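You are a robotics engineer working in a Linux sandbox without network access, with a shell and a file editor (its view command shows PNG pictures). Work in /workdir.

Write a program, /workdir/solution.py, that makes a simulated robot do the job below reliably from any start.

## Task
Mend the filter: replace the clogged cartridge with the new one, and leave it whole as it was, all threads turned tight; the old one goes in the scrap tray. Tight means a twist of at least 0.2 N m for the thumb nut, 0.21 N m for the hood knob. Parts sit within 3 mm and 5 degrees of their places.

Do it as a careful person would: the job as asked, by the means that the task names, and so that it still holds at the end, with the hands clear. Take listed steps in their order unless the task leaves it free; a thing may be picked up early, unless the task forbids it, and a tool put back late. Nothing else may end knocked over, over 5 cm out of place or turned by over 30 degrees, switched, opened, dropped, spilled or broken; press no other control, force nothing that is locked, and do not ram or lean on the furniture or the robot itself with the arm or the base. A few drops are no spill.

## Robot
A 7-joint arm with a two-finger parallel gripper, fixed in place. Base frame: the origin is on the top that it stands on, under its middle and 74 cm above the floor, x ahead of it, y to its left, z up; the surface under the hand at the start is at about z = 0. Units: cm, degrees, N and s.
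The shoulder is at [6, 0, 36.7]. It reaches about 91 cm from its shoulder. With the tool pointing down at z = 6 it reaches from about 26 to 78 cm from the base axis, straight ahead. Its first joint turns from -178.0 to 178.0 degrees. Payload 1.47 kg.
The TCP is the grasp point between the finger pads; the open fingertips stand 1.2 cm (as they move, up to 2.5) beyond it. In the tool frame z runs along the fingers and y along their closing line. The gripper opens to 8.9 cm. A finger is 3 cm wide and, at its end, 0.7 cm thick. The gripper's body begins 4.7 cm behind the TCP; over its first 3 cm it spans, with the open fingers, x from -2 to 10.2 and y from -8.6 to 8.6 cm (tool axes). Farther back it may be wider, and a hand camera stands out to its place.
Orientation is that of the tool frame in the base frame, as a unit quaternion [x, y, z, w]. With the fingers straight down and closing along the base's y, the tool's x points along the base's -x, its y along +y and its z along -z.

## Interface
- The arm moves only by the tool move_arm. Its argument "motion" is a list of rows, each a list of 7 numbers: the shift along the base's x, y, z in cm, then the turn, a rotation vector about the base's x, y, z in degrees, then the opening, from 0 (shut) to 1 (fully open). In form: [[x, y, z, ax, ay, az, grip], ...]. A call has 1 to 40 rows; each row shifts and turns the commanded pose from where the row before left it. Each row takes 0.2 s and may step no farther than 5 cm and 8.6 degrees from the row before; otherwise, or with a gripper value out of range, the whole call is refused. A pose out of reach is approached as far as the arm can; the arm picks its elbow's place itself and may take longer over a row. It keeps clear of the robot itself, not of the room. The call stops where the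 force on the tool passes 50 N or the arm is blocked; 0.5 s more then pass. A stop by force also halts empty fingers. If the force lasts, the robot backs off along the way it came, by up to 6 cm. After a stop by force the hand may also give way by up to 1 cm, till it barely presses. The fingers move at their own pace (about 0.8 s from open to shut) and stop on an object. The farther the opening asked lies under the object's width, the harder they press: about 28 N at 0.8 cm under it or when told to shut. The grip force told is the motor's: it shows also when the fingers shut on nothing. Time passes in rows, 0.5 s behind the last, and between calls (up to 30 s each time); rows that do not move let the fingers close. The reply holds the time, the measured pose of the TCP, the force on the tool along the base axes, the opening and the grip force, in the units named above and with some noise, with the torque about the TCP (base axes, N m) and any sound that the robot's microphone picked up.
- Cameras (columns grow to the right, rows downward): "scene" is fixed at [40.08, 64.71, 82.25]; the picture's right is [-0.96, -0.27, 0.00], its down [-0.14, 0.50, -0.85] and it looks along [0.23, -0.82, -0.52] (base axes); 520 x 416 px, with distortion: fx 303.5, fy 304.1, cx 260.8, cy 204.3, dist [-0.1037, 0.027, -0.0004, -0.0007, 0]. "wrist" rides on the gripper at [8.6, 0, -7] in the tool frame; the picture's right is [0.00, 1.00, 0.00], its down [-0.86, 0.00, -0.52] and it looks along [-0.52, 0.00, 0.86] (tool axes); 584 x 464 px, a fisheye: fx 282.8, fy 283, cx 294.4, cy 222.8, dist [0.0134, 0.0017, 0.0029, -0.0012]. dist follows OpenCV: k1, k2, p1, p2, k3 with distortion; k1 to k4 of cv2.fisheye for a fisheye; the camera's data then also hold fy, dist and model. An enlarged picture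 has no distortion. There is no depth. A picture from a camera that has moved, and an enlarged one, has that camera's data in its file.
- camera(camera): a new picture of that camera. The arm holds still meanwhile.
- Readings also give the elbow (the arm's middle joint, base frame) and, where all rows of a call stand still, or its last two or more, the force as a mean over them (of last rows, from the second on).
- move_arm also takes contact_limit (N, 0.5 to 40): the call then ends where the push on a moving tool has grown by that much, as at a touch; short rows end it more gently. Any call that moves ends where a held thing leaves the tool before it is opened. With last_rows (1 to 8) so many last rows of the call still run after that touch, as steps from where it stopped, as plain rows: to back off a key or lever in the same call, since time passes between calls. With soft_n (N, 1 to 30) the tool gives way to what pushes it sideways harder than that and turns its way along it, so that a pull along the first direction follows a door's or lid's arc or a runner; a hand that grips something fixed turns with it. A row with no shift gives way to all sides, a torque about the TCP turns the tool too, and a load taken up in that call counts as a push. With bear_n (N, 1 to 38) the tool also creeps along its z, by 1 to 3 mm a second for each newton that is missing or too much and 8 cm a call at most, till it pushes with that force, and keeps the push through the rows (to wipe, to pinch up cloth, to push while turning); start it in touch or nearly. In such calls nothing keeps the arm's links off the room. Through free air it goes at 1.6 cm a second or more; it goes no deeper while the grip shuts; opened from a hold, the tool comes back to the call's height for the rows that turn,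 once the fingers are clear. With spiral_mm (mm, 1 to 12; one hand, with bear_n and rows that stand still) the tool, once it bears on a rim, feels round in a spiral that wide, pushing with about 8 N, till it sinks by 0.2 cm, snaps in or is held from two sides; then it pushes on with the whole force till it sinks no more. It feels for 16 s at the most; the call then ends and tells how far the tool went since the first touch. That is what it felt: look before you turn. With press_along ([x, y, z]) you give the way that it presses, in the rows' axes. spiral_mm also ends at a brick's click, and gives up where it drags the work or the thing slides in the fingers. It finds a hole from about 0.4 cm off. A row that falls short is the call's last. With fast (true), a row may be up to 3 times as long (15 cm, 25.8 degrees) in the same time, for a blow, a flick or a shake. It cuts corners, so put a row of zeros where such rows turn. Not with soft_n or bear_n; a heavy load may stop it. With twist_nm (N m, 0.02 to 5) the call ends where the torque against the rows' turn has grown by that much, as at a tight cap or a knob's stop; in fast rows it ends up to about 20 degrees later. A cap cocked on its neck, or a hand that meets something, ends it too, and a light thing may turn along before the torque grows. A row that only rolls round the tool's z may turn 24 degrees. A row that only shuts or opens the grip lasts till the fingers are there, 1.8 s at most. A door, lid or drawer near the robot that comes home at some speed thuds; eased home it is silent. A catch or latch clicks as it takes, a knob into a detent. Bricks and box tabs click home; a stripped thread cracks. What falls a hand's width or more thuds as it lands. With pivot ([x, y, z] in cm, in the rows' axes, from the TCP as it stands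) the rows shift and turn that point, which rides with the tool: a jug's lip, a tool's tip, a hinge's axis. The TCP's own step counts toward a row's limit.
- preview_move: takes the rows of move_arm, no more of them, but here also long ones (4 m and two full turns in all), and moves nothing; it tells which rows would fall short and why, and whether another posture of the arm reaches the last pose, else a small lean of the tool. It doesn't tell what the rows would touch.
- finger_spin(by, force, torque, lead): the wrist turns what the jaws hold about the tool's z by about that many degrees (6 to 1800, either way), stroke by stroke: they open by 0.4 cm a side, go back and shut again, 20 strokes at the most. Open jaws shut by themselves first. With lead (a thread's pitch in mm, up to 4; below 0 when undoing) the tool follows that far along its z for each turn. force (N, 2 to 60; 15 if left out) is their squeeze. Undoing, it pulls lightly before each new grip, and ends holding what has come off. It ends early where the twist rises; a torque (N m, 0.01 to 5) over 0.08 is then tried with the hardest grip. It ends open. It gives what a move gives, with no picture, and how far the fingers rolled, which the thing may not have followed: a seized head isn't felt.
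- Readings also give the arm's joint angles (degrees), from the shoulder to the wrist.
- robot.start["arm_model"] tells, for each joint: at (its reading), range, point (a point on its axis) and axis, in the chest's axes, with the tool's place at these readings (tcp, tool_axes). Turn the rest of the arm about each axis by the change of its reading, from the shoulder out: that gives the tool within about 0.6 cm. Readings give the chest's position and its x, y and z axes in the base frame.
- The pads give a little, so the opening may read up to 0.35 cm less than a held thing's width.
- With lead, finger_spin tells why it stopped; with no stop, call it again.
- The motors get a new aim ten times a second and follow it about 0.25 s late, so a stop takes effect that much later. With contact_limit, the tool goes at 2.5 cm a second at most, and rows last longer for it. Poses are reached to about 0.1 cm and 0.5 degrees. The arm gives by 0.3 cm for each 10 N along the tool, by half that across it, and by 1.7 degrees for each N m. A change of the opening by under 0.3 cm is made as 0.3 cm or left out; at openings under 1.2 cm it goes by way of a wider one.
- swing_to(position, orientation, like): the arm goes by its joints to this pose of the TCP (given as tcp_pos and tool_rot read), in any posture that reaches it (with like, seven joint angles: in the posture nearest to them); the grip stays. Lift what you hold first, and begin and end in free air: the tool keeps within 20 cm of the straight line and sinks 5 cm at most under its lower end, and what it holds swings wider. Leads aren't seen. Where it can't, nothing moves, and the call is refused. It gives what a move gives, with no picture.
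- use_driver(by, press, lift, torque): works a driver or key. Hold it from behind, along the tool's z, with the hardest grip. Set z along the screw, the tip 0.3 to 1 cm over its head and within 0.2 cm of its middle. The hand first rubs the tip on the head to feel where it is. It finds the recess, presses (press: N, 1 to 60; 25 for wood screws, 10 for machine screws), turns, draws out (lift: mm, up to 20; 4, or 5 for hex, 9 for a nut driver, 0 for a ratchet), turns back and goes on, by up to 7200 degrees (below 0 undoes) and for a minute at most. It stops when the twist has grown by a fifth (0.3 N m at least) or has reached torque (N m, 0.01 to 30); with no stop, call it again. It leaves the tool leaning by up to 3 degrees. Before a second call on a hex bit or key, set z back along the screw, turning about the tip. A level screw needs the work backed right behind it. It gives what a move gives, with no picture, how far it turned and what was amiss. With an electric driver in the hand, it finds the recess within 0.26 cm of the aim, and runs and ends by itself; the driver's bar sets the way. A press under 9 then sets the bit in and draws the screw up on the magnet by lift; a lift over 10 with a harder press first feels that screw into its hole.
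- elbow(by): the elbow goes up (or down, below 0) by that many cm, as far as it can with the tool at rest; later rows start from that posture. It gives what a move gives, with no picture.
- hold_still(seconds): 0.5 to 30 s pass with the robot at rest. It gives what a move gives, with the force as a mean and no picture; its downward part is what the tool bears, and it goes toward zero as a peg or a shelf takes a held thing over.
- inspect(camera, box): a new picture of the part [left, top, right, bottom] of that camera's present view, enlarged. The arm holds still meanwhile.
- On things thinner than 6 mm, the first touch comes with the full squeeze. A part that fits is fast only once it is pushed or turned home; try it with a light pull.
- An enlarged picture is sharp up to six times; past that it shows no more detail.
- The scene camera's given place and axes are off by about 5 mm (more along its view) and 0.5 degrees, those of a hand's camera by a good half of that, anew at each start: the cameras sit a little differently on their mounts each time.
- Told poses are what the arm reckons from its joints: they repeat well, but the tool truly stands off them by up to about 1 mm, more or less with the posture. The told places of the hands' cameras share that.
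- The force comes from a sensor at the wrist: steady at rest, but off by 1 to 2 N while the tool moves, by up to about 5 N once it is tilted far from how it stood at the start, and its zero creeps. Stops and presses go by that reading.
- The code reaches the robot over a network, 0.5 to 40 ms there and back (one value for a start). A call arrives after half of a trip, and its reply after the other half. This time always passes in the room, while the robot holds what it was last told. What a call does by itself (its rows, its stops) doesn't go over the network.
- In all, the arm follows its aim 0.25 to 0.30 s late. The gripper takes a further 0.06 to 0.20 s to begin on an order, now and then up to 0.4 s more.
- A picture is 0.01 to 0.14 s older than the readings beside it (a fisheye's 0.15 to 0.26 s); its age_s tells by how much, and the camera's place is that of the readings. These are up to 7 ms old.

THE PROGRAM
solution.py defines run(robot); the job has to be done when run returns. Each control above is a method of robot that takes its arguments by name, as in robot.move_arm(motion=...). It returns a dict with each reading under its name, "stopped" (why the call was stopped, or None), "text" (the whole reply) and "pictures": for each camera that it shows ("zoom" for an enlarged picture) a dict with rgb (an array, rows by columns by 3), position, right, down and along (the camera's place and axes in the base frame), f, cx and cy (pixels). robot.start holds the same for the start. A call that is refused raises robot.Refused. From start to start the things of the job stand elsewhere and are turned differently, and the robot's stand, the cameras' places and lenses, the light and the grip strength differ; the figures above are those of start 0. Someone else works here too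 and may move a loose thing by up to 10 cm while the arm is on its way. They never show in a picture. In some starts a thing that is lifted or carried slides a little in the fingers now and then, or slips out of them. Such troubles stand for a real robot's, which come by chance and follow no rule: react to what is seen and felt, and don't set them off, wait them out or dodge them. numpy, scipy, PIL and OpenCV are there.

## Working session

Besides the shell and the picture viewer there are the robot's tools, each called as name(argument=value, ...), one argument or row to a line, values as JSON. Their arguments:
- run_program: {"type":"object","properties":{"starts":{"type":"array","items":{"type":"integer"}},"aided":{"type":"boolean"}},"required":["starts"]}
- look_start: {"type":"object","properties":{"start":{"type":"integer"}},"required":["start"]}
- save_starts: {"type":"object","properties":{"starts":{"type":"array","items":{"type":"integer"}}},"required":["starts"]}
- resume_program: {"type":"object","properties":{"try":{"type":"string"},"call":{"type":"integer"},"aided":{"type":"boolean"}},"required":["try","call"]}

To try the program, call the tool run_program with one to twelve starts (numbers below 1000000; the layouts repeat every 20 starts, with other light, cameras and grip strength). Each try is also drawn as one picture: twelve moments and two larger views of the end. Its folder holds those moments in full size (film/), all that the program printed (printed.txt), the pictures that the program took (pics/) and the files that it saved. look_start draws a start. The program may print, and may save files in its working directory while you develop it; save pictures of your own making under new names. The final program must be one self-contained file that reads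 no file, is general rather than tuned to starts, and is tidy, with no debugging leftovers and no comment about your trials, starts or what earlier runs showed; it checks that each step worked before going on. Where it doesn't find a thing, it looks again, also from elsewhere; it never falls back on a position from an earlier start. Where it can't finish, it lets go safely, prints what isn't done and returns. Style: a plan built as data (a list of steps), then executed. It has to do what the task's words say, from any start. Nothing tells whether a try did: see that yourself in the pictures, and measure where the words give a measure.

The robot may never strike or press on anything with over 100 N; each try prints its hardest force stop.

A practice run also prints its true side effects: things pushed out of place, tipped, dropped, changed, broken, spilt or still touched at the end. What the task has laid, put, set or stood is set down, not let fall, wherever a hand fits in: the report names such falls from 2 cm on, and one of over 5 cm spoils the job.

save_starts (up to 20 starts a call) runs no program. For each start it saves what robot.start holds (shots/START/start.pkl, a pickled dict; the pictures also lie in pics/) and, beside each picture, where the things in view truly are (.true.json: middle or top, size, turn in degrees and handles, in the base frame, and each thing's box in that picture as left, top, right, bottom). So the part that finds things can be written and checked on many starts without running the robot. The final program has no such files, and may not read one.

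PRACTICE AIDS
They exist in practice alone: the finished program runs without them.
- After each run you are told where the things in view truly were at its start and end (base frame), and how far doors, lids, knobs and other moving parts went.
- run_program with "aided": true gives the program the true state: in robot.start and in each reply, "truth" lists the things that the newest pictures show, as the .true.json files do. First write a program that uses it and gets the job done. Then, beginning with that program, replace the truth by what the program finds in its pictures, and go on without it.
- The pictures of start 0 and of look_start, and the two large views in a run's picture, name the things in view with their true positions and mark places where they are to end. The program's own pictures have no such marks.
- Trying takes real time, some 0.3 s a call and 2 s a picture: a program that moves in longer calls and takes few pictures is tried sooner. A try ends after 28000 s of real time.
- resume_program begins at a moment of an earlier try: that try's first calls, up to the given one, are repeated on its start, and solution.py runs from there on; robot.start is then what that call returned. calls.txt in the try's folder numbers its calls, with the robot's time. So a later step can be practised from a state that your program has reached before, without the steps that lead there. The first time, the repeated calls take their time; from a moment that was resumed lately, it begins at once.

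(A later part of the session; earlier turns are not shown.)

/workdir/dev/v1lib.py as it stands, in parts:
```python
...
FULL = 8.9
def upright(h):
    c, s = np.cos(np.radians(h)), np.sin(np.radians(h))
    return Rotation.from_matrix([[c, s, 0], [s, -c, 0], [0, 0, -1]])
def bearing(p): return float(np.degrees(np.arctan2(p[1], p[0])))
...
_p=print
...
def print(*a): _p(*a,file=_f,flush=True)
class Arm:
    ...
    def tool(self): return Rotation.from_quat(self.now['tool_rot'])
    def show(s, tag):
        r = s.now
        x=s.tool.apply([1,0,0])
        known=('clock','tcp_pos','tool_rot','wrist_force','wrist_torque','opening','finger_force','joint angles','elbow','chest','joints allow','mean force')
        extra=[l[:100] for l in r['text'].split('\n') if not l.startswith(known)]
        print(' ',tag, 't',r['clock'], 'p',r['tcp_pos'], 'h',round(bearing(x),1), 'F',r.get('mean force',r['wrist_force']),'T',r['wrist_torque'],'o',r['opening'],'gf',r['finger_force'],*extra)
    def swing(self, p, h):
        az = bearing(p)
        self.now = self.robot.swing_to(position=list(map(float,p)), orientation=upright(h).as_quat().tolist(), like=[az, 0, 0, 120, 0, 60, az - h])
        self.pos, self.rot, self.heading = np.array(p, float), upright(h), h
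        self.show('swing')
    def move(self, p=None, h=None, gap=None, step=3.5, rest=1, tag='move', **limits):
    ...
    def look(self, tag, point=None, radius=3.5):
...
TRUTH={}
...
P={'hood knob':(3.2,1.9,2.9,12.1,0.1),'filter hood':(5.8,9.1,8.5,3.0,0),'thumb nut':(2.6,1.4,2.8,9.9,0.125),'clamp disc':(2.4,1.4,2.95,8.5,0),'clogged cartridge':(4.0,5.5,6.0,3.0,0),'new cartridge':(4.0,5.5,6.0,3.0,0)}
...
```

```bash
cd /workdir; for s in 9 17; do tail -8 runs/013_start$s/dbg.txt | cut -c1-150; done; for s in 3 5 6 7 8 10 11 12 13 15; do python3 - <<EOF
import re
L=open('runs/013_start$s/dbg.txt').read().split('\n')
T=[float(re.search(r'T \[.*?, .*?, (.*?)\]',l).group(1)) for l in L if l.startswith('  tight')]
gf=[l.split('gf ')[1][:4] for l in L if l.startswith('  tight')]
print($s,'gf',gf[0],'nut',T[:14]); print('      knob',T[14:])
EOF
done; grep -h 'TRUTH.*hood \[' runs/013_start8/dbg.txt | cut -c1-100; for s in 3 5 6 7 8 9 10 11 12 13 15 17; do grep -A6 'OFF clamp' runs/013_start$s/dbg.txt | grep shut | sed 's/.* o / o /'; done | tr '\n' ';'
```

```text
  move t 332.4 p [54.27, 1.61, 8.38] h 59.3 F [0.35, -0.06, -0.32] T [-0.01, 0.01, 0.0] o 4.4 gf 0.0
  move t 335.3 p [54.23, 1.63, 2.87] h 59.3 F [0.1, 0.2, 0.0] T [-0.03, 0.02, 0.0] o 4.4 gf 0.0
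  shut t 336.7 p [54.24, 1.63, 2.88] h 59.3 F [0.28, 0.02, 0.08] T [0.0, 0.0, 0.0] o 2.21 gf 18.3
  lift t 338.0 p [54.21, 1.63, 16.69] h 59.3 F [0.3, 0.1, -0.4] T [-0.01, 0.03, -0.01] o 2.21 gf 18.5
  across t 339.8 p [46.04, -12.12, 16.62] h 59.3 F [0.1, 0.0, -0.4] T [0.0, 0.01, 0.0] o 2.21 gf 18.9
      TRUTH hand clamp disc clamp disc [46.1, -12.1, 14.5] yaw 172.0 tilt 0 rel [0.05 0.05 2.12]
  insert t 342.1 p [46.02, -12.08, 13.4] h 59.3 F [0.1, -0.2, -0.5] T [0.01, 0.02, 0.0] o 2.21 gf 18.8 stopped in row 9: the force on the tool changed
      TRUTH seated clamp disc clamp disc [46.1, -12.0, 11.2] yaw 172.0 tilt 0 rel [0.11 0.03 2.2 ]
  move t 472.0 p [60.91, -5.84, 16.13] h 6.7 F [0.23, 0.23, 0.22] T [-0.02, 0.0, -0.01] o 7.77 gf 0.0
  move t 475.8 p [60.96, -5.84, 8.45] h 6.7 F [0.3, 0.2, 0.6] T [-0.04, 0.02, 0.0] o 7.77 gf 0.0
  shut t 477.9 p [60.88, -5.8, 8.47] h 6.7 F [0.09, 0.19, 0.44] T [0.0, 0.02, -0.03] o 5.8 gf 16.7
  lift t 479.3 p [60.93, -5.79, 22.2] h 6.7 F [0.1, 0.1, -0.9] T [-0.01, 0.01, -0.01] o 5.8 gf 16.6
  across t 480.8 p [50.96, -6.9, 22.24] h 6.7 F [0.0, 0.5, -1.4] T [-0.07, 0.0, -0.01] o 5.8 gf 16.9
      TRUTH hand filter hood filter hood [51.0, -6.9, 18.3] yaw 179.0 tilt 0 rel [ 0.03 -0.    3.94]
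  insert t 485.9 p [50.96, -6.9, 12.31] h 6.7 F [0.1, 0.2, -1.0] T [-0.03, 0.01, -0.01] o 5.8 gf 17.0 stopped in row 22: the force on the tool changed
      TRUTH seated filter hood filter hood [51.0, -6.8, 8.5] yaw 179.0 tilt 2 rel [ 0.04 -0.1   3.81]
3 gf 27.8 nut [0.12, 0.2, 0.18, 0.23, 0.29, 0.27, 0.33, 0.38, 0.22, 0.26, 0.18, 0.23, 0.19, 0.11]
      knob [0.16, 0.08, 0.24, 0.13, 0.24, 0.32, 0.2, 0.25, 0.48, 0.43, 0.43, 0.36, 0.33, 0.28]
5 gf 28.1 nut [0.09, 0.13, 0.18, 0.25, 0.28, 0.34, 0.34, 0.4, 0.28, 0.3, 0.29, 0.24, 0.2, 0.1]
      knob [0.13, 0.18, 0.16, 0.22, 0.29, 0.3, 0.32, 0.33, 0.41, 0.33, 0.44, 0.49, 0.39, 0.51]
6 gf 28.0 nut [0.11, 0.15, 0.13, 0.18, 0.26, 0.14, 0.35, 0.29, 0.32, 0.19, 0.19, 0.16, 0.17, 0.09]
      knob [0.09, 0.13, 0.12, 0.14, 0.16, 0.27, 0.32, 0.31, 0.41, 0.36, 0.45, 0.37, 0.47, 0.42]
7 gf 27.8 nut [0.11, 0.15, 0.18, 0.2, 0.27, 0.31, 0.36, 0.31, 0.15, 0.23, 0.17, 0.2, 0.15, 0.07]
      knob [0.11, 0.11, 0.16, 0.12, 0.22, 0.25, 0.29, 0.37, 0.37, 0.41, 0.48, 0.51, 0.41, 0.57]
8 gf 28.2 nut [0.13, 0.07, 0.11, 0.23, 0.23, 0.3, 0.26, 0.38, 0.25, 0.28, 0.21, 0.18, 0.18, 0.13]
      knob [0.1, 0.02, 0.03, 0.19, 0.16, 0.24, 0.23, 0.32, 0.33, 0.31, 0.46, 0.35, 0.39, 0.51]
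10 gf 28.4 nut [0.1, 0.17, 0.15, 0.21, 0.28, 0.28, 0.33, 0.27, 0.23, 0.2, 0.18, 0.13, 0.16, 0.13]
      knob [0.13, 0.14, 0.16, 0.22, 0.26, 0.24, 0.24, 0.35, 0.37, 0.41, 0.55, 0.29, 0.48, 0.36]
11 gf 27.8 nut [0.1, 0.13, 0.18, 0.23, 0.26, 0.29, 0.37, 0.33, 0.26, 0.2, 0.24, 0.23, 0.15, 0.15]
      knob [0.17, 0.19, 0.21, 0.17, 0.18, 0.21, 0.33, 0.27, 0.32, 0.32, 0.46, 0.4, 0.5, 0.51]
12 gf 28.1 nut [0.08, 0.11, 0.16, 0.14, 0.23, 0.3, 0.24, 0.37, 0.14, 0.25, 0.26, 0.23, 0.18, 0.17]
      knob [0.12, 0.16, 0.15, 0.2, 0.21, 0.21, 0.22, 0.26, 0.15, 0.22, 0.2, 0.18, 0.36, 0.42]
13 gf 28.3 nut [0.1, 0.12, 0.16, 0.12, 0.28, 0.22, 0.32, 0.25, 0.34, 0.31, 0.3, 0.25, 0.21, 0.18]
      knob [0.27, 0.25, 0.31, 0.39, 0.39, 0.46, 0.51, 0.52, 0.47, 0.62, 0.51, 0.33, 0.45, 0.3]
15 gf 27.9 nut [0.13, 0.09, 0.13, 0.23, 0.24, 0.33, 0.34, 0.38, 0.31, 0.26, 0.2, 0.23, 0.21, 0.12]
      knob [0.11, 0.13, 0.17, 0.12, 0.21, 0.21, 0.23, 0.23, 0.23, 0.2, 0.29, 0.31, 0.41, 0.43]
      TRUTH bench filter hood filter hood [60.9, -6.0, 4.6] yaw 177.0 tilt 0 rel [-0.08  0.04 13.51]
      TRUTH hand filter hood filter hood [51.0, -7.0, 18.0] yaw 177.0 tilt 0 rel [ 0.   -0.01  4.2 ]
      TRUTH seated filter hood filter hood [51.0, -7.1, 7.6] yaw 177.0 tilt 0 rel [-0.08  0.05  4.2 
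 o 2.22 gf 18.1; o 2.36 gf 18.2; o 2.41 gf 18.8; o 2.35 gf 18.2; o 2.37 gf 18.5; o 2.32 gf 18.2; o 2.21 gf 17.0; o 2.32 gf 18.4; o 2.33 gf 18.0; o 2.4 gf 19.2; o 2.29 gf 17.9; o 2.32 gf 17.7;
```

```bash
cd /workdir; tail -1 runs/013_start9/calls.txt; tail -1 runs/013_start17/calls.txt; cat > dev/e10.py <<'EOF'
def run(robot):
    global print
    print=_p
    a=Arm(robot); a.heading=bearing(a.tool.apply([1,0,0])); a.rot=upright(a.heading)
    w=a.now['opening']; a.gap=(5.5 if w>4 else 2.1); g=a.gap/FULL
    a.look('x')
    a.now=robot.move_arm(motion=[[0,0,0,0,0,0,g]]*2,bear_n=8,spiral_mm=4); a.show('spiral'); print(a.now['text'].split('chest axes')[1][60:]); a.look('x')
    a.pos=a.tcp
    a.move(a.pos-[0,0,3],step=0.3,contact_limit=8,rest=0); a.look('x')
    print(TRUTH['filter hood'],TRUTH.get('clamp disc'))
EOF
cat dev/v1lib.py dev/e10.py > solution.py
```

```text
227 342.1 s inspect
326 485.9 s inspect
```

resume_program(
  try="013_start9",
  call=227,
  aided=true,
)

```text
start 9: the program ran to its end; ended at 362 s after 5 calls; force stops 0; side effects: mf disc is still touched; picture: runs/014_start9/film.png
truly, at the start (base frame, cm): new cartridge middle [55.8, -9.0, 2.8], turned 162.0 degrees; filter hood middle [46.0, -12.0, 7.6], turned 180.0 degrees; hood knob middle [46.0, -12.0, 13.1], turned 180.0 degrees; scrap top [29.5, -10.5, 0.4], turned 180.0 degrees; leaflet middle [13.6, -35.4, 13.3], turned 160.0 degrees
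truly, at the end (base frame, cm): new cartridge middle [46.0, -12.1, 5.8], turned 161.0 degrees; clamp disc middle [45.9, -12.0, 9.2], turned 171.0 degrees; filter hood middle [39.1, 0.1, 4.6], turned -177.0 degrees; thumb nut middle [53.4, -18.7, 0.7], turned -175.0 degrees; hood knob middle [47.0, -2.1, 1.0], turned 11.0 degrees; clogged cartridge middle [29.6, -10.6, 3.2], turned 179.0 degrees; scrap top [29.5, -10.5, 0.4], turned 180.0 degrees; scrap tray middle [29.5, -10.5, 1.5], turned 180.0 degrees; leaflet middle [13.6, -35.4, 13.3], turned 160.0 degrees
  spiral t 360.5 p [45.86, -12.12, 11.32] h 58.9 F [-0.59, 0.49, 6.93] T [-0.05, 0.0, 0.0] o 2.21 gf 18.5 the tool went since the first touch: [-0.16, -0.02, -0.05]

      TRUTH x clamp disc [45.9, -12.0, 9.2] yaw 171.0 tilt 1 rel [ 0.08 -0.03  2.12]
  move t 361.5 p [45.87, -12.13, 11.31] h 58.8 F [0.9, 0.3, 0.6] T [-0.02, 0.01, 0.01] o 2.21 gf 18.2 stopped in row 3: the force on the tool changed by as much as was asked; the commanded pose now lies
      TRUTH x clamp disc [45.9, -12.0, 9.2] yaw 171.0 tilt 0 rel [ 0.08 -0.04  2.11]
{'name': 'filter hood', 'centre': [39.1, 0.1, 4.6], 'size': [5.8, 5.8, 9.1], 'yaw': -177.0, 'tilt': 0, 'foot_top_z': [0.0, 9.1]} {'name': 'clamp disc', 'centre': [45.9, -12.0, 9.2], 'size': [4.0, 4.0, 1.4], 'yaw': 171.0, 'tilt': 0, 'foot_top_z': [8.5, 9.9]}
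```

resume_program(
  try="013_start17",
  call=326,
  aided=true,
)

```text
start 17: the program ran to its end; ended at 499 s after 5 calls; force stops 0; side effects: mf hood is still touched; picture: runs/015_start17/film.png
truly, at the start (base frame, cm): new cartridge middle [41.9, -16.3, 2.8], turned 125.0 degrees; filter hood middle [51.0, -7.0, 7.6], turned 180.0 degrees; hood knob middle [51.0, -7.0, 13.1], turned 180.0 degrees; scrap top [34.5, -5.5, 0.4], turned 180.0 degrees; scrap tray middle [34.5, -5.5, 1.5], turned 180.0 degrees
truly, at the end (base frame, cm): filter hood middle [50.9, -7.0, 7.6], turned -180.0 degrees; hood knob middle [58.5, -13.7, 1.0], turned -120.0 degrees; clogged cartridge middle [34.5, -5.5, 3.2], turned -179.0 degrees; scrap top [34.5, -5.5, 0.4], turned 180.0 degrees; scrap tray middle [34.5, -5.5, 1.5], turned 180.0 degrees; leaflet middle [32.7, -42.1, 13.3], turned 173.0 degrees
  spiral t 498.1 p [50.95, -7.03, 11.29] h 8.7 F [-1.3, 0.57, 6.39] T [-0.02, -0.04, 0.01] o 5.77 gf 16.6 the tool went since the first touch: [-0.15, -0.06, -0.56] stopped in row 2: it sank and bears again, or is held from two sides; the commanded pose is now the 
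d in row 2: it sank and bears again, or is held from two sides; the commanded pose is now the measured one
      TRUTH x filter hood [51.0, -7.0, 7.6] yaw -180.0 tilt 0 rel [ 0.03 -0.02  3.69]
  move t 499.2 p [50.95, -7.03, 11.27] h 8.7 F [0.3, 0.5, 0.4] T [-0.04, 0.06, -0.02] o 5.77 gf 16.2 stopped in row 3: the force on the tool changed by as much as was asked; the commanded pose now lies
{'name': 'filter hood', 'centre': [50.9, -7.0, 7.6], 'size': [5.8, 5.8, 9.1], 'yaw': -180.0, 'tilt': 0, 'foot_top_z': [3.0, 12.1]} None
```

```bash
cd /workdir; cat > dev/cam.py <<'EOF'
import cv2
import numpy as np
from scipy import ndimage
from scipy.optimize import least_squares
from scipy.spatial.transform import Rotation

UP = np.array([0.0, 0.0, 1.0])


def unit(v):
    return v / np.maximum(np.linalg.norm(v, axis=-1, keepdims=True), 1e-9)


def towards(degrees):
    """The level unit vector of a compass angle in the base frame."""
    a = np.radians(degrees)
    return np.stack([np.cos(a), np.sin(a), np.zeros_like(a)], axis=-1)


def bearing(v):
    return float(np.degrees(np.arctan2(v[1], v[0])))


def wrap(degrees, period=360):
    return (degrees + period / 2) % period - period / 2


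def at_height(point, z):
    return np.array([point[0], point[1], z], float)


def apart(a, b):
    return float(np.hypot(a[0] - b[0], a[1] - b[1]))


class View:
    """A picture with its camera model; for the hand camera also the hand's state."""

    def __init__(self, picture, reading=None, mount=None):
        self.picture = picture
        self.rgb = picture["rgb"]
        self.focal = np.array([picture["f"], picture.get("fy", picture["f"])])
        self.centre = np.array([picture["cx"], picture["cy"]])
        self.dist = np.array(picture.get("dist", np.zeros(5)), float)
        self.fisheye = picture.get("model") == "fisheye"
        self.tool = None
        if reading is not None:
            self.tcp = np.array(reading["tcp_pos"], float)
            self.tool = Rotation.from_quat(reading["tool_rot"])
            self.opening = reading["opening"]
        self.set_mount(mount)

    def set_mount(self, mount):
        """Corrects the camera's told pose by a shift and a turn in the tool's axes."""
        self.pos = np.array(self.picture["position"], float)
        self.axes = np.array([self.picture[k] for k in ("right", "down", "along")], float)
        if mount is not None:
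            self.pos = self.pos + self.tool.apply(mount[:3])
            self.axes = Rotation.from_rotvec(self.tool.apply(mount[3:])).apply(self.axes)

    def project(self, points):
        local = (np.asarray(points, float) - self.pos) @ self.axes.T
        xy, depth, k = local[..., :2], local[..., 2:], self.dist
        if self.fisheye:
            off = np.maximum(np.linalg.norm(xy, axis=-1, keepdims=True), 1e-9)
            angle = np.minimum(np.arctan2(off, depth), 1.6)
            xy = xy / off * angle * np.polyval([k[3], k[2], k[1], k[0], 1], angle ** 2)
        else:
            xy = xy / np.maximum(depth, 1e-3)
            if k.any():
                r2 = np.minimum((xy ** 2).sum(axis=-1, keepdims=True), 2.0)
                xy = xy * np.polyval([k[4], k[1], k[0], 1], r2)
        return xy * self.focal + self.centre

    def rays(self, pixels):
        xy = (np.asarray(pixels, float) - self.centre) / self.focal
        k = self.dist
        bend = [k[3], k[2], k[1], k[0], 1] if self.fisheye else [k[4], k[1], k[0], 1]
        seen = np.maximum(np.linalg.norm(xy, axis=-1, keepdims=True), 1e-9)
        true = seen
        for _ in range(8):
            true = seen / np.polyval(bend, true ** 2)
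        angle = true if self.fisheye else np.arctan(true)
        return np.concatenate([xy / seen * np.sin(angle), np.cos(angle)], axis=-1) @ self.axes

    def on_plane(self, pixels, point, normal=UP):
        rays = self.rays(pixels)
        slope = rays @ normal
        slope = np.where(np.abs(slope) < 1e-6, 1e-6, slope)
        return self.pos + rays * (np.dot(point - self.pos, normal) / slope)[..., None]

    def scale(self, point):
        """Pixels to the centimetre at a point."""
        return self.focal[0] / np.linalg.norm(point - self.pos)

    def inside(self, pixels, margin=1):
        h, w = self.rgb.shape[:2]
        u, v = pixels[..., 0], pixels[..., 1]
        return (u >= margin) & (u <= w - 1 - margin) & (v >= margin) & (v <= h - 1 - margin)


def sample(image, pixels):
    """The image's values at any array of pixel positions."""
    flat = np.asarray(pixels, np.float32).reshape(-1, 2)
    rows = -(-len(flat) // 1024)
    padded = np.zeros((rows * 1024, 2), np.float32)
    padded[:len(flat)] = flat
    out = cv2.remap(image, padded.reshape(rows, 1024, 2), None, cv2.INTER_LINEAR, borderMode=cv2.BORDER_REPLICATE)
    return out.reshape(rows * 1024, -1)[:len(flat)].reshape(np.shape(pixels)[:-1] + image.shape[2:])
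EOF
cat > dev/data.py <<'EOF'
import pickle, glob, cv2, numpy as np
def load(run, prefix=None):
    L=pickle.load(open(run+'/log.pkl','rb')); out=[]
    for e in L:
        if prefix and not e['tag'].startswith(prefix): continue
        e['pic']['rgb']=cv2.imdecode(e['pic']['rgb'],cv2.IMREAD_COLOR)
        e['reading']=dict(tcp_pos=e['tcp'],tool_rot=e['rot'],opening=e['opening'])
        e['T']={t['name']:t for t in e['truth']}
        out.append(e)
    return out
RUNS=sorted(glob.glob('/workdir/runs/011_*')+glob.glob('/workdir/runs/013_*'))
def sheet(ims,cols,path='/workdir/pics/m.png',w=400):
    ims=[cv2.resize(i,(w,int(i.shape[0]*w/i.shape[1])),interpolation=cv2.INTER_AREA) for i in ims]
    H=max(i.shape[0] for i in ims)
    ims=[cv2.copyMakeBorder(i,0,H-i.shape[0],0,0,cv2.BORDER_CONSTANT) for i in ims]
    while len(ims)%cols: ims.append(np.zeros_like(ims[0]))
    cv2.imwrite(path,np.vstack([np.hstack(ims[k:k+cols]) for k in range(0,len(ims),cols)])[:,:,::-1])
EOF
cat > dev/dots.py <<'EOF'
VENT_RING = 2.2
def vents(view, top, normal=UP, reach=2.0):
    """The ring of twelve vent dots on the hood's top near a guessed middle.

    Returns the ring's middle on that plane, and the dots' pixels and angles."""
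    scale = view.scale(top)
    blue = cv2.GaussianBlur(view.rgb[..., 2].astype(np.float32), (0, 0), max(1.0, 0.03 * scale))
    size = 2 * int(0.33 * scale) + 1
    ground = cv2.morphologyEx(blue, cv2.MORPH_CLOSE, np.ones((size, size), np.uint8))
    dark = 1 - blue / np.maximum(ground, 1)
    labels, count = ndimage.label(dark > 0.22)
    facing = abs(np.dot(unit(top - view.pos), normal))
    pixels = []
    for i, box in enumerate(ndimage.find_objects(labels), 1):
        blob = labels[box] == i
        area = blob.sum() / scale ** 2 / facing
        if 0.04 < area < 0.25 and max(blob.shape) < 0.62 * scale and blob.mean() > 0.55:
            row, col = ndimage.center_of_mass(np.minimum(dark[box], 0.4) * blob - 0.2 * blob)
            pixels.append([box[1].start + col, box[0].start + row])
    if len(pixels) < 5:
        return None
    pixels = np.array(pixels)
    east = unit(np.array([1.0, 0, 0]) - normal[0] * normal)
    plane = np.array([east, np.cross(normal, east)])
    flat = (view.on_plane(pixels, top, normal) - top) @ plane.T
    grid = np.arange(-reach, reach + 0.01, 0.07)
    middles = np.stack(np.meshgrid(grid, grid), axis=-1).reshape(-1, 2)
    offsets = flat - middles[:, None]
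    votes = np.exp(-((np.linalg.norm(offsets, axis=-1) - VENT_RING) / 0.2) ** 2)
    pattern = (votes * np.exp(12j * np.arctan2(offsets[..., 1], offsets[..., 0]))).sum(axis=1)
    best = np.argmax(np.abs(pattern))
    phase = np.degrees(np.angle(pattern[best])) / 12
    angles = np.degrees(np.arctan2(offsets[best, :, 1], offsets[best, :, 0]))
    misfit = wrap(angles - phase, 30)
    keep = (votes[best] > 0.2) & (np.abs(misfit) < 7)
    if keep.sum() < 5:
        return None
    return top + middles[best] @ plane, pixels[keep], (angles - misfit)[keep], phase
EOF
cat > dev/t1.py <<'EOF'
exec(open('dev/cam.py').read()); exec(open('dev/data.py').read()); exec(open('dev/dots.py').read())
import re
M={}
for run in RUNS:
    E=load(run,'calib'); F=np.array(E[0]['T']['filter hood']['centre']); F[2]=12.1
    V=[View(e['pic'],e['reading']) for e in E]
    D=[vents(v,F+[0.5,-0.4,0]) for v in V]
    ph=D[0][3]
    def res(x,free):
        out=[]
        for v,d in zip(V,D):
            v.set_mount(x[:6]); ang=ph+np.round((d[2]-ph)/30)*30+x[8]
            out.append((v.project(at_height(x[6:8],12.1)+(x[9] if free else VENT_RING)*towards(ang))-d[1]).ravel())
        return np.concatenate(out+[x[:3]/0.3*0.3,x[3:6]/0.006*0.3])
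    r=least_squares(res,np.r_[np.zeros(6),F[:2],0,VENT_RING],args=(True,),x_scale=[.1]*3+[.005]*3+[.1,.1,1,.1]); x=r.x
    z=float(re.search(r'touch t .*? p \[.*?, .*?, (.*?)\]',open(run+'/dbg.txt' if '013' in run else run+'/printed.txt').read()).group(1))
    print(run[-8:],[len(d[1]) for d in D],'rms %.2f'%np.sqrt(np.mean(r.fun**2)),np.round(x[:3],2),np.round(np.degrees(x[3:6]),2),'dF',np.round(x[6:8]-F[:2],3),'ph %.1f ring %.3f'%(ph+x[8],x[9]),z)
    M[run]=x
pickle.dump(M,open('dev/mounts.pkl','wb'))
EOF
python3 dev/t1.py
```

```text
1_start1 [9, 9, 9, 9] rms 2.37 [ 0.59  0.31 -0.33] [-0.06 -0.87 -0.24] dF [ 0.045 -0.102] ph 0.1 ring 2.380 16.48
1_start2 [6, 8, 6, 9] rms 0.75 [-0.15 -0.11  0.6 ] [-0.04  0.01 -0.52] dF [ 0.021 -0.072] ph 0.2 ring 2.291 16.47
1_start4 [8, 9, 8, 9] rms 0.48 [0.11 0.04 0.33] [-0.04  0.03 -0.61] dF [ 0.085 -0.144] ph 15.8 ring 2.311 16.54
_start10 [8, 10, 8, 9] rms 0.79 [ 0.31  0.3  -0.29] [-0.04 -0.11 -0.55] dF [-0.007 -0.109] ph 0.2 ring 2.313 16.47
_start11 [9, 10, 8, 9] rms 1.13 [ 0.04  0.04 -0.12] [ 0.02  0.03 -0.32] dF [-0.018 -0.022] ph 0.3 ring 2.312 16.42
_start12 [9, 9, 9, 9] rms 0.84 [-0.12  0.28  0.16] [ 0.27 -0.27  0.68] dF [ 0.075 -0.   ] ph -0.6 ring 2.312 16.47
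_start13 [7, 9, 6, 9] rms 3.19 [-0.29  0.1   0.48] [ 0.42 -0.48  0.9 ] dF [ 0.021 -0.09 ] ph -1.1 ring 2.302 16.44
_start15 [7, 8, 6, 7] rms 1.22 [-0.06  0.45  0.69] [ 0.11 -0.21  2.12] dF [-0.02 -0.08] ph -2.1 ring 2.313 16.44
_start17 [9, 9, 8, 8] rms 0.18 [-0.18 -0.07  0.43] [-0.06  0.22 -0.31] dF [-0.046  0.038] ph 0.2 ring 2.288 16.45
3_start3 [7, 9, 7, 9] rms 0.44 [0.   0.13 0.61] [ 0.38 -0.27 -0.52] dF [-0.071 -0.076] ph 0.4 ring 2.302 16.48
3_start5 [9, 10, 8, 9] rms 0.78 [ 0.11 -0.15 -0.21] [-0.14 -0.07  1.25] dF [ 0.079 -0.032] ph -1.4 ring 2.315 16.48
3_start6 [9, 10, 8, 9] rms 1.24 [ 0.42 -0.06 -0.29] [ 0.12 -0.18 -0.88] dF [-0.014 -0.038] ph 0.6 ring 2.319 16.45
3_start7 [9, 10, 8, 9] rms 1.07 [ 0.12  0.26 -0.07] [-0.01  0.35 -0.62] dF [0.023 0.033] ph 0.6 ring 2.326 16.47
3_start8 [8, 10, 8, 9] rms 1.06 [-0.19  0.39  0.04] [0.15 0.11 0.55] dF [-0.056  0.09 ] ph -0.1 ring 2.306 16.47
3_start9 [9, 10, 8, 9] rms 1.05 [ 0.56 -0.49 -0.21] [-0.14 -0.35 -1.31] dF [0.068 0.028] ph 1.8 ring 2.309 16.41
```

```bash
cd /workdir; sed -i 's/VENT_RING = 2.2/VENT_RING = 2.31/' dev/dots.py; cat > dev/edge.py <<'EOF'
def finger_reach(opening):
    """How far the fingertips stand beyond the TCP."""
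    return float(np.interp(opening, [0, 1.8, 3.0, 4.5, 6.3, 8.9], [2.5, 2.53, 2.49, 2.37, 2.05, 1.24]))


def behind_hand(view, points):
    """Which points the fingers or the gripper's body hide from the hand camera."""
    if view.tool is None:
        return np.zeros(points.shape[:-1], bool)
    to_tool = view.tool.as_matrix()
    eye, ends = (view.pos - view.tcp) @ to_tool, (points - view.tcp) @ to_tool
    half, tip = view.opening / 2, finger_reach(view.opening)
    hidden = np.zeros(points.shape[:-1], bool)
    blocks = [([-2.5, -7.5, -12], [2.6, 7.5, -4.3])]
    for side in (-1, 1):
        for wide, outer, end in ((1.6, 1.3, tip + 0.1), (1.6, 2.6, tip - 2.6), (1.8, 4.5, tip - 4.8)):
            inner = half + 0.1
            y0, y1 = sorted((side * inner, side * (half + outer)))
            blocks.append(([-wide, y0, -6], [wide, y1, end]))
    span = ends - eye
    span = np.where(np.abs(span) < 1e-9, 1e-9, span)
    for low, high in blocks:
        a, b = (np.array(low) - eye) / span, (np.array(high) - eye) / span
        enter, leave = np.minimum(a, b).max(axis=-1), np.maximum(a, b).min(axis=-1)
        hidden |= (enter < leave) & (enter < 1) & (leave > 0)
    return hidden


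def outline(part, foot, axis, view, spacing=0.2):
    """The part's visible edges, as offsets from its foot and their directions."""
    to_eye = view.pos - foot
    rise = to_eye @ axis
    level = to_eye - rise * axis
    away = np.linalg.norm(level)
    frame = np.array([unit(level), np.cross(axis, unit(level)), axis])
    points, tangents = [], []

    def circle(radius, z, limit):
        angles = np.linspace(-limit, limit, int(2 * limit * radius / min(spacing, radius / 3.5)) + 1, endpoint=False)
        c, s = np.cos(angles), np.sin(angles)
        points.append(np.stack([radius * c, radius * s, z + 0 * c], axis=1))
        tangents.append(np.stack([-s, c, 0 * c], axis=1))

    for radius, low, high in part.drums:
        limit = np.arccos(min(1.0, radius / max(away, 1e-6)))
        circle(radius, low, np.pi if rise < low else limit)
        circle(radius, high, np.pi if rise > high else limit)
        z = np.arange(low + spacing, high - spacing / 2, 1.5 * spacing)
        for angle in (-limit, limit) if limit > 0.3 else ():
            points.append(np.stack([radius * np.cos(angle) + 0 * z, radius * np.sin(angle) + 0 * z, z], axis=1))
            tangents.append(np.tile(UP, (len(z), 1)))
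    for radius, z in part.rings:
        if (rise > z) == (z > 0):
            circle(radius, z, np.pi)
    points, tangents = np.concatenate(points), np.concatenate(tangents)
    sight = points[:, None] + unit(np.array([away, 0, rise]) - points)[:, None] * np.arange(0.05, 4, 0.1)[:, None]
    seen = np.ones(len(points), bool)
    for radius, low, high in part.drums:
        within = (np.hypot(sight[..., 0], sight[..., 1]) < radius - 0.03) & (sight[..., 2] > low + 0.01) & (sight[..., 2] < high - 0.01)
        seen &= ~within.any(axis=1)
    points, tangents = points[seen] @ frame, tangents[seen] @ frame
    seen = ~behind_hand(view, foot + points) & view.inside(view.project(foot + points), 3)
    return points[seen], tangents[seen]


def normals(view, points, tangents):
    along = unit(view.project(points + 0.02 * tangents) - view.project(points))
    return along[:, ::-1] * [1, -1]


class Edges:
    """The colour gradients of a picture, at a blur given in pixels."""

    def __init__(self, view, blur):
        tone = cv2.GaussianBlur(np.log(view.rgb.astype(np.float32) + 20), (0, 0), blur)
        gx, gy = (cv2.Sobel(tone, cv2.CV_32F, *d, ksize=1) * blur / 2 for d in ((1, 0), (0, 1)))
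        self.tensor = np.dstack([(gx * gx).mean(axis=2), (gx * gy).mean(axis=2), (gy * gy).mean(axis=2)])

    def across(self, pixels, normal):
        """How much stronger the gradient is along a normal than at right angles to it."""
        xx, xy, yy = np.moveaxis(sample(self.tensor, pixels), -1, 0)
        nx, ny = normal[..., 0], normal[..., 1]
        along = np.maximum(xx * nx * nx + 2 * xy * nx * ny + yy * ny * ny, 0)
        return np.sqrt(along) - 1.5 * np.sqrt(np.maximum(xx + yy - along, 0))


def slide(part, foot, axis, view, edges, shifts):
    """The best of the given shifts of a pose, with how well the outline matches there."""
    points, tangents = outline(part, foot, axis, view, 0.3)
    if len(points) < 15:
        return 0.0, foot
    normal = normals(view, foot + points, tangents)
    pixels = view.project(foot + shifts[:, None] + points)
    score = (np.tanh(edges.across(pixels, normal) / 0.03) * view.inside(pixels)).mean(axis=1)
    return float(score.max()), foot + shifts[score.argmax()]


def snap(part, pose, start, view, edges, firmness):
    """Refines the parameters of pose(parameters) -> foot, axis until the outline lies on edges.

    Returns the parameters and the share of the outline that found an edge."""
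    x, share = np.array(start, float), 0.0
    for width in (0.22, 0.14, 0.08, 0.05):
        foot, axis = pose(x)
        points, tangents = outline(part, foot, axis, view)
        if len(points) < 20:
            return x, 0.0
        scale = view.scale(foot + axis * part.height / 2)
        normal, pixels = normals(view, foot + points, tangents), view.project(foot + points)
        steps = np.linspace(-1, 1, 31) * max(width * scale, 3.0)
        strength = edges.across(pixels[:, None] + steps[:, None] * normal[:, None], normal[:, None])
        peak = np.zeros(strength.shape, bool)
        peak[:, 1:-1] = (strength[:, 1:-1] >= strength[:, :-2]) & (strength[:, 1:-1] >= strength[:, 2:])
        rated = np.sqrt(np.maximum(strength, 0)) * peak * np.exp(-(steps / steps[-1]) ** 2)
        pick = rated.argmax(axis=1)
        weight = np.clip(strength[np.arange(len(pick)), pick] / 0.02, 0, 1) * (rated.max(axis=1) > 0)
        goal = pixels + steps[pick, None] * normal

        def misses(y):
            new_foot, new_axis = pose(y)
            turn = Rotation.from_rotvec(np.cross(axis, new_axis))
            return ((view.project(new_foot + turn.apply(points)) - goal) * normal).sum(axis=1) / scale

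        x = least_squares(lambda y: np.r_[misses(y) * weight, (y - start) * firmness], x,
                          loss="cauchy", f_scale=width / 3, max_nfev=12).x
        share = float(np.mean((np.abs(misses(x)) < max(0.045, 1.5 / scale)) * np.minimum(2 * weight, 1)))
    return x, share
EOF
cat > dev/t2.py <<'EOF'
for f in ('cam','data','dots','edge'): exec(open('dev/%s.py'%f).read())
from types import SimpleNamespace as NS
M=pickle.load(open('dev/mounts.pkl','rb'))
PARTS={'hood knob':NS(height=1.9,drums=[(1.6,0,1.6)],rings=[(1.38,1.9),(0.35,0)]),
'thumb nut':NS(height=1.4,drums=[(1.27,0,1.4)],rings=[(0.45,1.4),(0.45,0)]),
'clamp disc':NS(height=1.4,drums=[(2.0,0,0.25),(1.2,0.25,1.4)],rings=[(0.45,1.4),(0.45,0)]),
'new cartridge':NS(height=5.5,drums=[(2.0,0,5.5)],rings=[(0.85,5.5),(0.85,0)]),
'filter hood':NS(height=9.1,drums=[(2.9,0,9.1)],rings=[(0.37,9.1),(2.7,0)])}
def draw(v,part,foot,axis,crop=3.2):
    im=v.rgb.copy(); p,t=outline(part,foot,axis,v,0.1)
    c=v.project(foot+axis*part.height*0.6); w=int(crop*v.scale(foot+axis*part.height/2)); k=400/(2*w)
    A=np.array([[k,0,200-k*c[0]],[0,k,200-k*c[1]]]); im=cv2.warpAffine(im,A,(400,400),flags=cv2.INTER_LINEAR)
    im=(255*(im/255.)**0.75).astype(np.uint8)
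    for u in v.project(foot+p): 
        u=A@[*u,1]; cv2.circle(im,(int(u[0]*8),int(u[1]*8)),5,(255,0,255),-1,shift=3)
    return im
if __name__=='__main__':
  ims=[]
  for run in (RUNS[8+2],):
   for kind in ('bench','hand'):
    for name in ('hood knob','thumb nut','clamp disc','new cartridge'):
        e=load(run,kind+' '+name)[-1]; v=View(e['pic'],e['reading'],M[run][:6]); part=PARTS[name]
        foot=np.array(e['T'][name]['centre'])-[0,0,part.height/2]
        if kind=='bench': foot[2]=0
        x,s=snap(part,lambda y:(foot+[y[0],y[1],y[2]*(kind=='hand')],UP),[0,0,0],v,Edges(v,1.5),0.01)
        print(name,kind,np.round(x,2),round(s,2))
        ims.append(draw(v,part,foot+x,UP,3.6 if 'cart' in name else 2.3))
  sheet(ims,4)
EOF
python3 dev/t2.py
```

```text
hood knob bench [ 0.01 -0.04  0.  ] 0.59
thumb nut bench [0.14 0.02 0.  ] 0.87
clamp disc bench [0.06 0.01 0.  ] 0.94
new cartridge bench [ 0.16 -0.07  0.  ] 0.9
hood knob hand [-0.01 -0.32 -0.28] 0.61
thumb nut hand [ 0.08 -0.06 -0.07] 0.79
clamp disc hand [ 0.2  -0.23 -0.28] 0.86
new cartridge hand [ 0.08 -0.   -0.13] 0.85
```

View /workdir/pics/m.png

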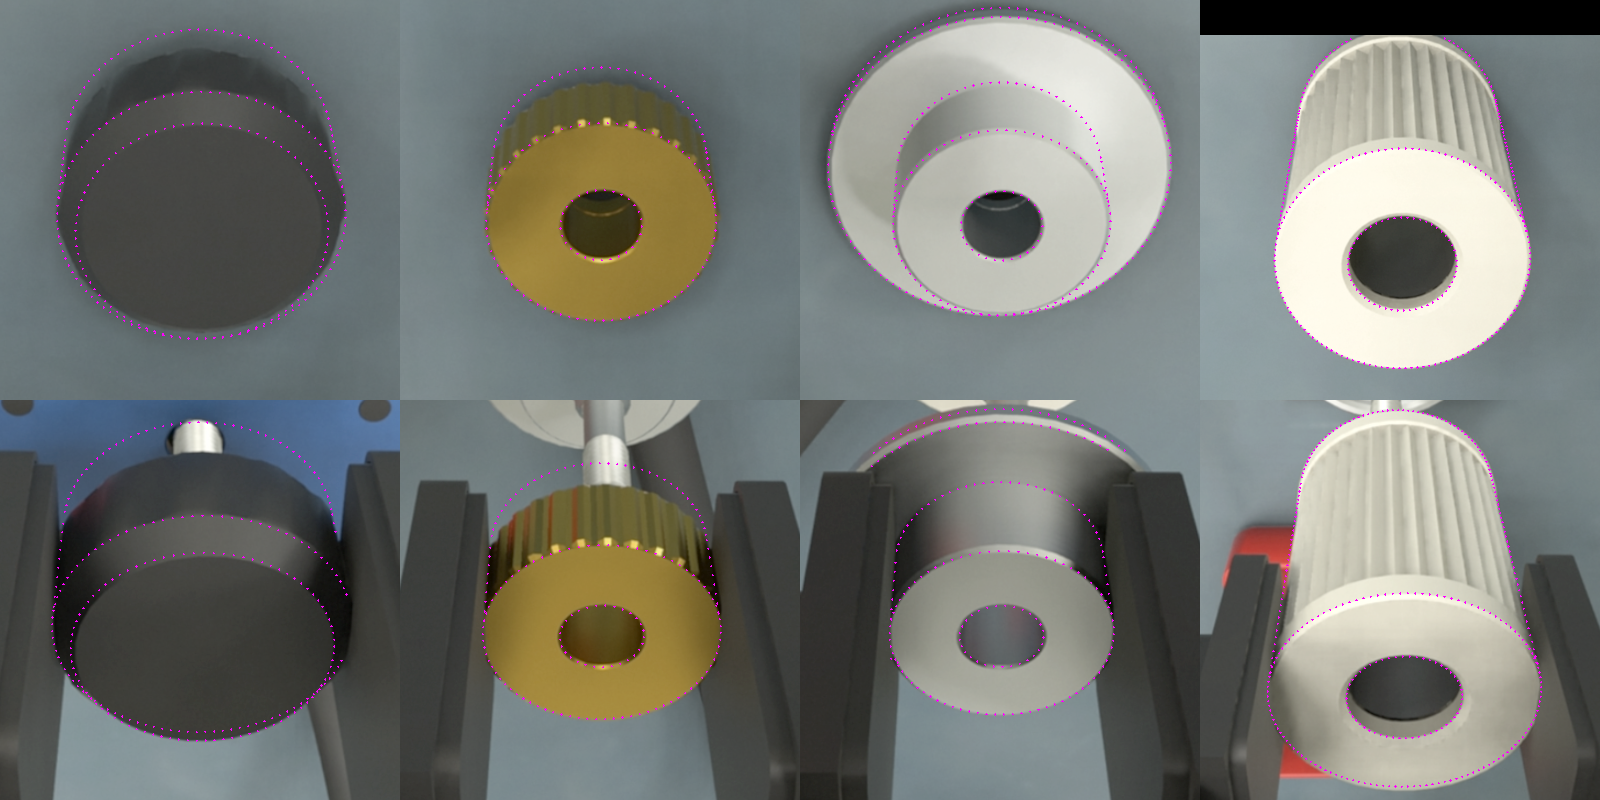

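```bash
cd /workdir; cat > dev/t3.py <<'EOF'
__name__='x'
exec(open('dev/t2.py').read())
from scipy.optimize import minimize
MK={'hood knob':(lambda d:NS(height=d[4],drums=[(d[0],d[1],d[2])],rings=[(d[3],d[4])]),[1.6,0.4,1.65,1.4,1.9],[0,1,2,3]),
'thumb nut':(lambda d:NS(height=1.4,drums=[(d[0],d[1],1.4)],rings=[(d[2],1.4)]),[1.27,0.35,0.47],[0,1,2]),
'clamp disc':(lambda d:NS(height=1.4,drums=[(d[0],d[4],d[1]),(d[2],d[1],1.4)],rings=[(d[3],1.4)]),[2.0,0.25,1.2,0.46,0],[0,1,2,3,4]),
'new cartridge':(lambda d:NS(height=5.5,drums=[(d[0],d[2],5.5)],rings=[(d[1],5.5)]),[2.0,0.85,0],[0,1,2])}
for name,(mk,d,free) in MK.items():
    d=np.array(d); S=[]
    for run in RUNS[::2]:
        for e in load(run,'bench '+name)[-1:]:
            v=View(e['pic'],e['reading'],M[run][:6]); foot=at_height(e['T'][name]['centre'],0)
            if e['T'][name]['tilt']==0: S.append([v,Edges(v,1.5),foot,foot.copy()])
    for it in range(3):
        sh=[]
        for s in S:
            x,q=snap(mk(d),lambda y:(s[2]+[*y,0],UP),[0,0],s[0],s[1],0.01); s[2]=s[2]+[*x,0]; sh.append(q)
        for k in free:
            sc=[]; grid=np.arange(-0.12,0.121,0.015)
            for g in grid:
                dd=d.copy(); dd[k]+=g; tot=0
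                for v,E,foot,_ in S:
                    p,t=outline(mk(dd),foot,UP,v); tot+=np.tanh(E.across(v.project(foot+p),normals(v,foot+p,t))/0.08).mean()
                sc.append(tot)
            d[k]+=grid[np.argmax(sc)]
    print(name,np.round(d,3),np.round(sh,2))
EOF
time python3 dev/t3.py
```

```text
hood knob [1.555 0.61  1.59  1.295 1.9  ] [0.65 0.92 0.95 0.88 0.92 0.93 0.88 0.87]
thumb nut [1.24 0.14 0.44] [0.73 0.9  0.98 0.92 0.93 0.92 0.93 0.96]
clamp disc [2.    0.25  1.2   0.445 0.24 ] [0.77 0.94 0.96 0.97 0.97 0.97 0.95 0.94]
new cartridge [1.985 0.835 0.12 ] [0.69 0.96 0.94 0.94 0.92 0.99 0.97 0.98]
real	0m7.797s
user	0m7.727s
sys	0m0.118s
```

```bash
cd /workdir; grep -n -B3 -A1 '^ON new' runs/013_start5/dbg.txt | cut -c1-90; grep 'TRUTH bench' runs/013_start5/dbg.txt | cut -c1-90|head -5; t=$(grep -B1 '^ON new' runs/013_start5/dbg.txt | head -1 | awk '{print $3}'); grep " $t s" runs/013_start5/calls.txt
```

```text
189-  move t 316.0 p [29.43, -10.64, 14.53] h 64.9 F [-0.4, 0.05, 1.16] T [0.01, -0.01, 0.
190-      TRUTH bench clogged cartridge clogged cartridge [29.5, -10.5, 3.2] yaw -180.0 ti
191-  move t 317.2 p [29.37, -10.6, 19.97] h 64.9 F [0.2, -0.6, 0.5] T [0.1, 0.02, 0.01] o
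192:ON new cartridge
193-  move t 318.2 p [29.4, -10.62, 20.04] h 64.9 F [-0.08, -0.71, 0.69] T [0.12, -0.01, 0
      TRUTH bench hood knob hood knob [54.7, -7.0, 1.0] yaw -45.0 tilt 0 rel [0.02 0.05 9.
      TRUTH bench filter hood filter hood [48.1, -2.2, 4.6] yaw 180.0 tilt 0 rel [-0.07  0
      TRUTH bench thumb nut thumb nut [62.9, -6.6, 0.7] yaw -118.0 tilt 0 rel [-0.14 -0.02
      TRUTH bench clamp disc clamp disc [35.4, 2.4, 0.7] yaw -178.0 tilt 0 rel [-0.    0.0
      TRUTH bench clogged cartridge clogged cartridge [29.5, -10.5, 3.2] yaw -180.0 tilt 0
199 317.2 s move_arm
```

```bash
cd /workdir; cat > dev/e11.py <<'EOF'
def run(robot):
    a=Arm(robot); a.heading=bearing(a.tool.apply([1,0,0])); a.rot=upright(a.heading)
    sc=robot.camera(camera='scene')['pictures']['scene']
    for name,xy in (('hood knob',[54.7,-7.0]),('thumb nut',[62.9,-6.6]),('clamp disc',[35.4,2.4])):
        w,h,up,_,_=P[name]; hd=20 if name!='clamp disc' else 120
        a.move([*xy,22],hd,gap=w+1.5); a.move([*xy,up+0.3]); a.move(gap=w-0.3); a.move([*xy,25])
        tgt=sc['position']+sc['along']*38
        for el in (0,45):
            d=-sc['along']
            x=-np.cross(sc['right'],d); 
            R=Rotation.from_matrix(np.array([-d,np.cross(sc['down'],-d),sc['down']]).T)
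            R=R*Rotation.from_euler('y',-el,degrees=True)
            try: a.now=robot.swing_to(position=(tgt-R.apply([0,0,2])).tolist(),orientation=R.as_quat().tolist())
            except Exception as e: _p(e); continue
            robot.hold_still(seconds=0.5)
            robot.inspect(camera='scene',box=[int(sc['cx'])-43,int(sc['cy'])-35,int(sc['cx'])+43,int(sc['cy'])+35])
        a.swing([*xy,25],hd); a.move([*xy,up+0.35]); a.move(gap=w+1.5); a.move([*xy,22])
EOF
cat dev/v1lib.py dev/e11.py > solution.py
```

```text
(no output)
```

resume_program(
  try="013_start5",
  call=199,
  aided=true,
)

```text
start 5: the program ran to its end; ended at 392 s after 43 calls; force stops 0; side effects: none; picture: runs/016_start5/film.png
truly, at the start (base frame, cm): new cartridge middle [60.2, -17.0, 2.8], turned 104.0 degrees; filter hood middle [46.0, -12.0, 7.6], turned 180.0 degrees; hood knob middle [46.0, -12.0, 13.1], turned 180.0 degrees; scrap top [29.5, -10.5, 0.4], turned 180.0 degrees
truly, at the end (base frame, cm): new cartridge middle [60.2, -17.0, 2.8], turned 104.0 degrees; clamp disc middle [35.3, 2.5, 0.7], turned -172.0 degrees; filter hood middle [48.1, -2.2, 4.6], turned 180.0 degrees; thumb nut middle [63.0, -6.6, 0.7], turned -116.0 degrees; hood knob middle [54.7, -6.9, 1.0], turned -45.0 degrees; clogged cartridge middle [29.5, -10.5, 3.2], turned -180.0 degrees; scrap top [29.5, -10.5, 0.4], turned 180.0 degrees; scrap tray middle [29.5, -10.5, 1.5], turned 180.0 degrees
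```

```bash
cd /workdir; python3 - <<'EOF'
import glob,cv2,numpy as np
fs=sorted(glob.glob('runs/016_start5/pics/*zoom.png'))[-6:]
ims=[cv2.resize((255*(cv2.imread(f)[90:330,140:380]/255.)**0.7).astype(np.uint8),(400,400),interpolation=cv2.INTER_CUBIC) for f in fs]
cv2.imwrite('pics/m.png',np.vstack([np.hstack(ims[0::2]),np.hstack(ims[1::2])]))
print(open(fs[0][:-3]+'json').read())
EOF
```

```text
{"position": [40.05, 64.68, 66.29], "right": [-0.9892, -0.1466, 0.0], "down": [-0.0555, 0.3748, -0.9254], "along": [0.1357, -0.9154, -0.3789], "f": 1790.0, "cx": 264.5, "cy": 210.1, "age_s": 0.094}
```

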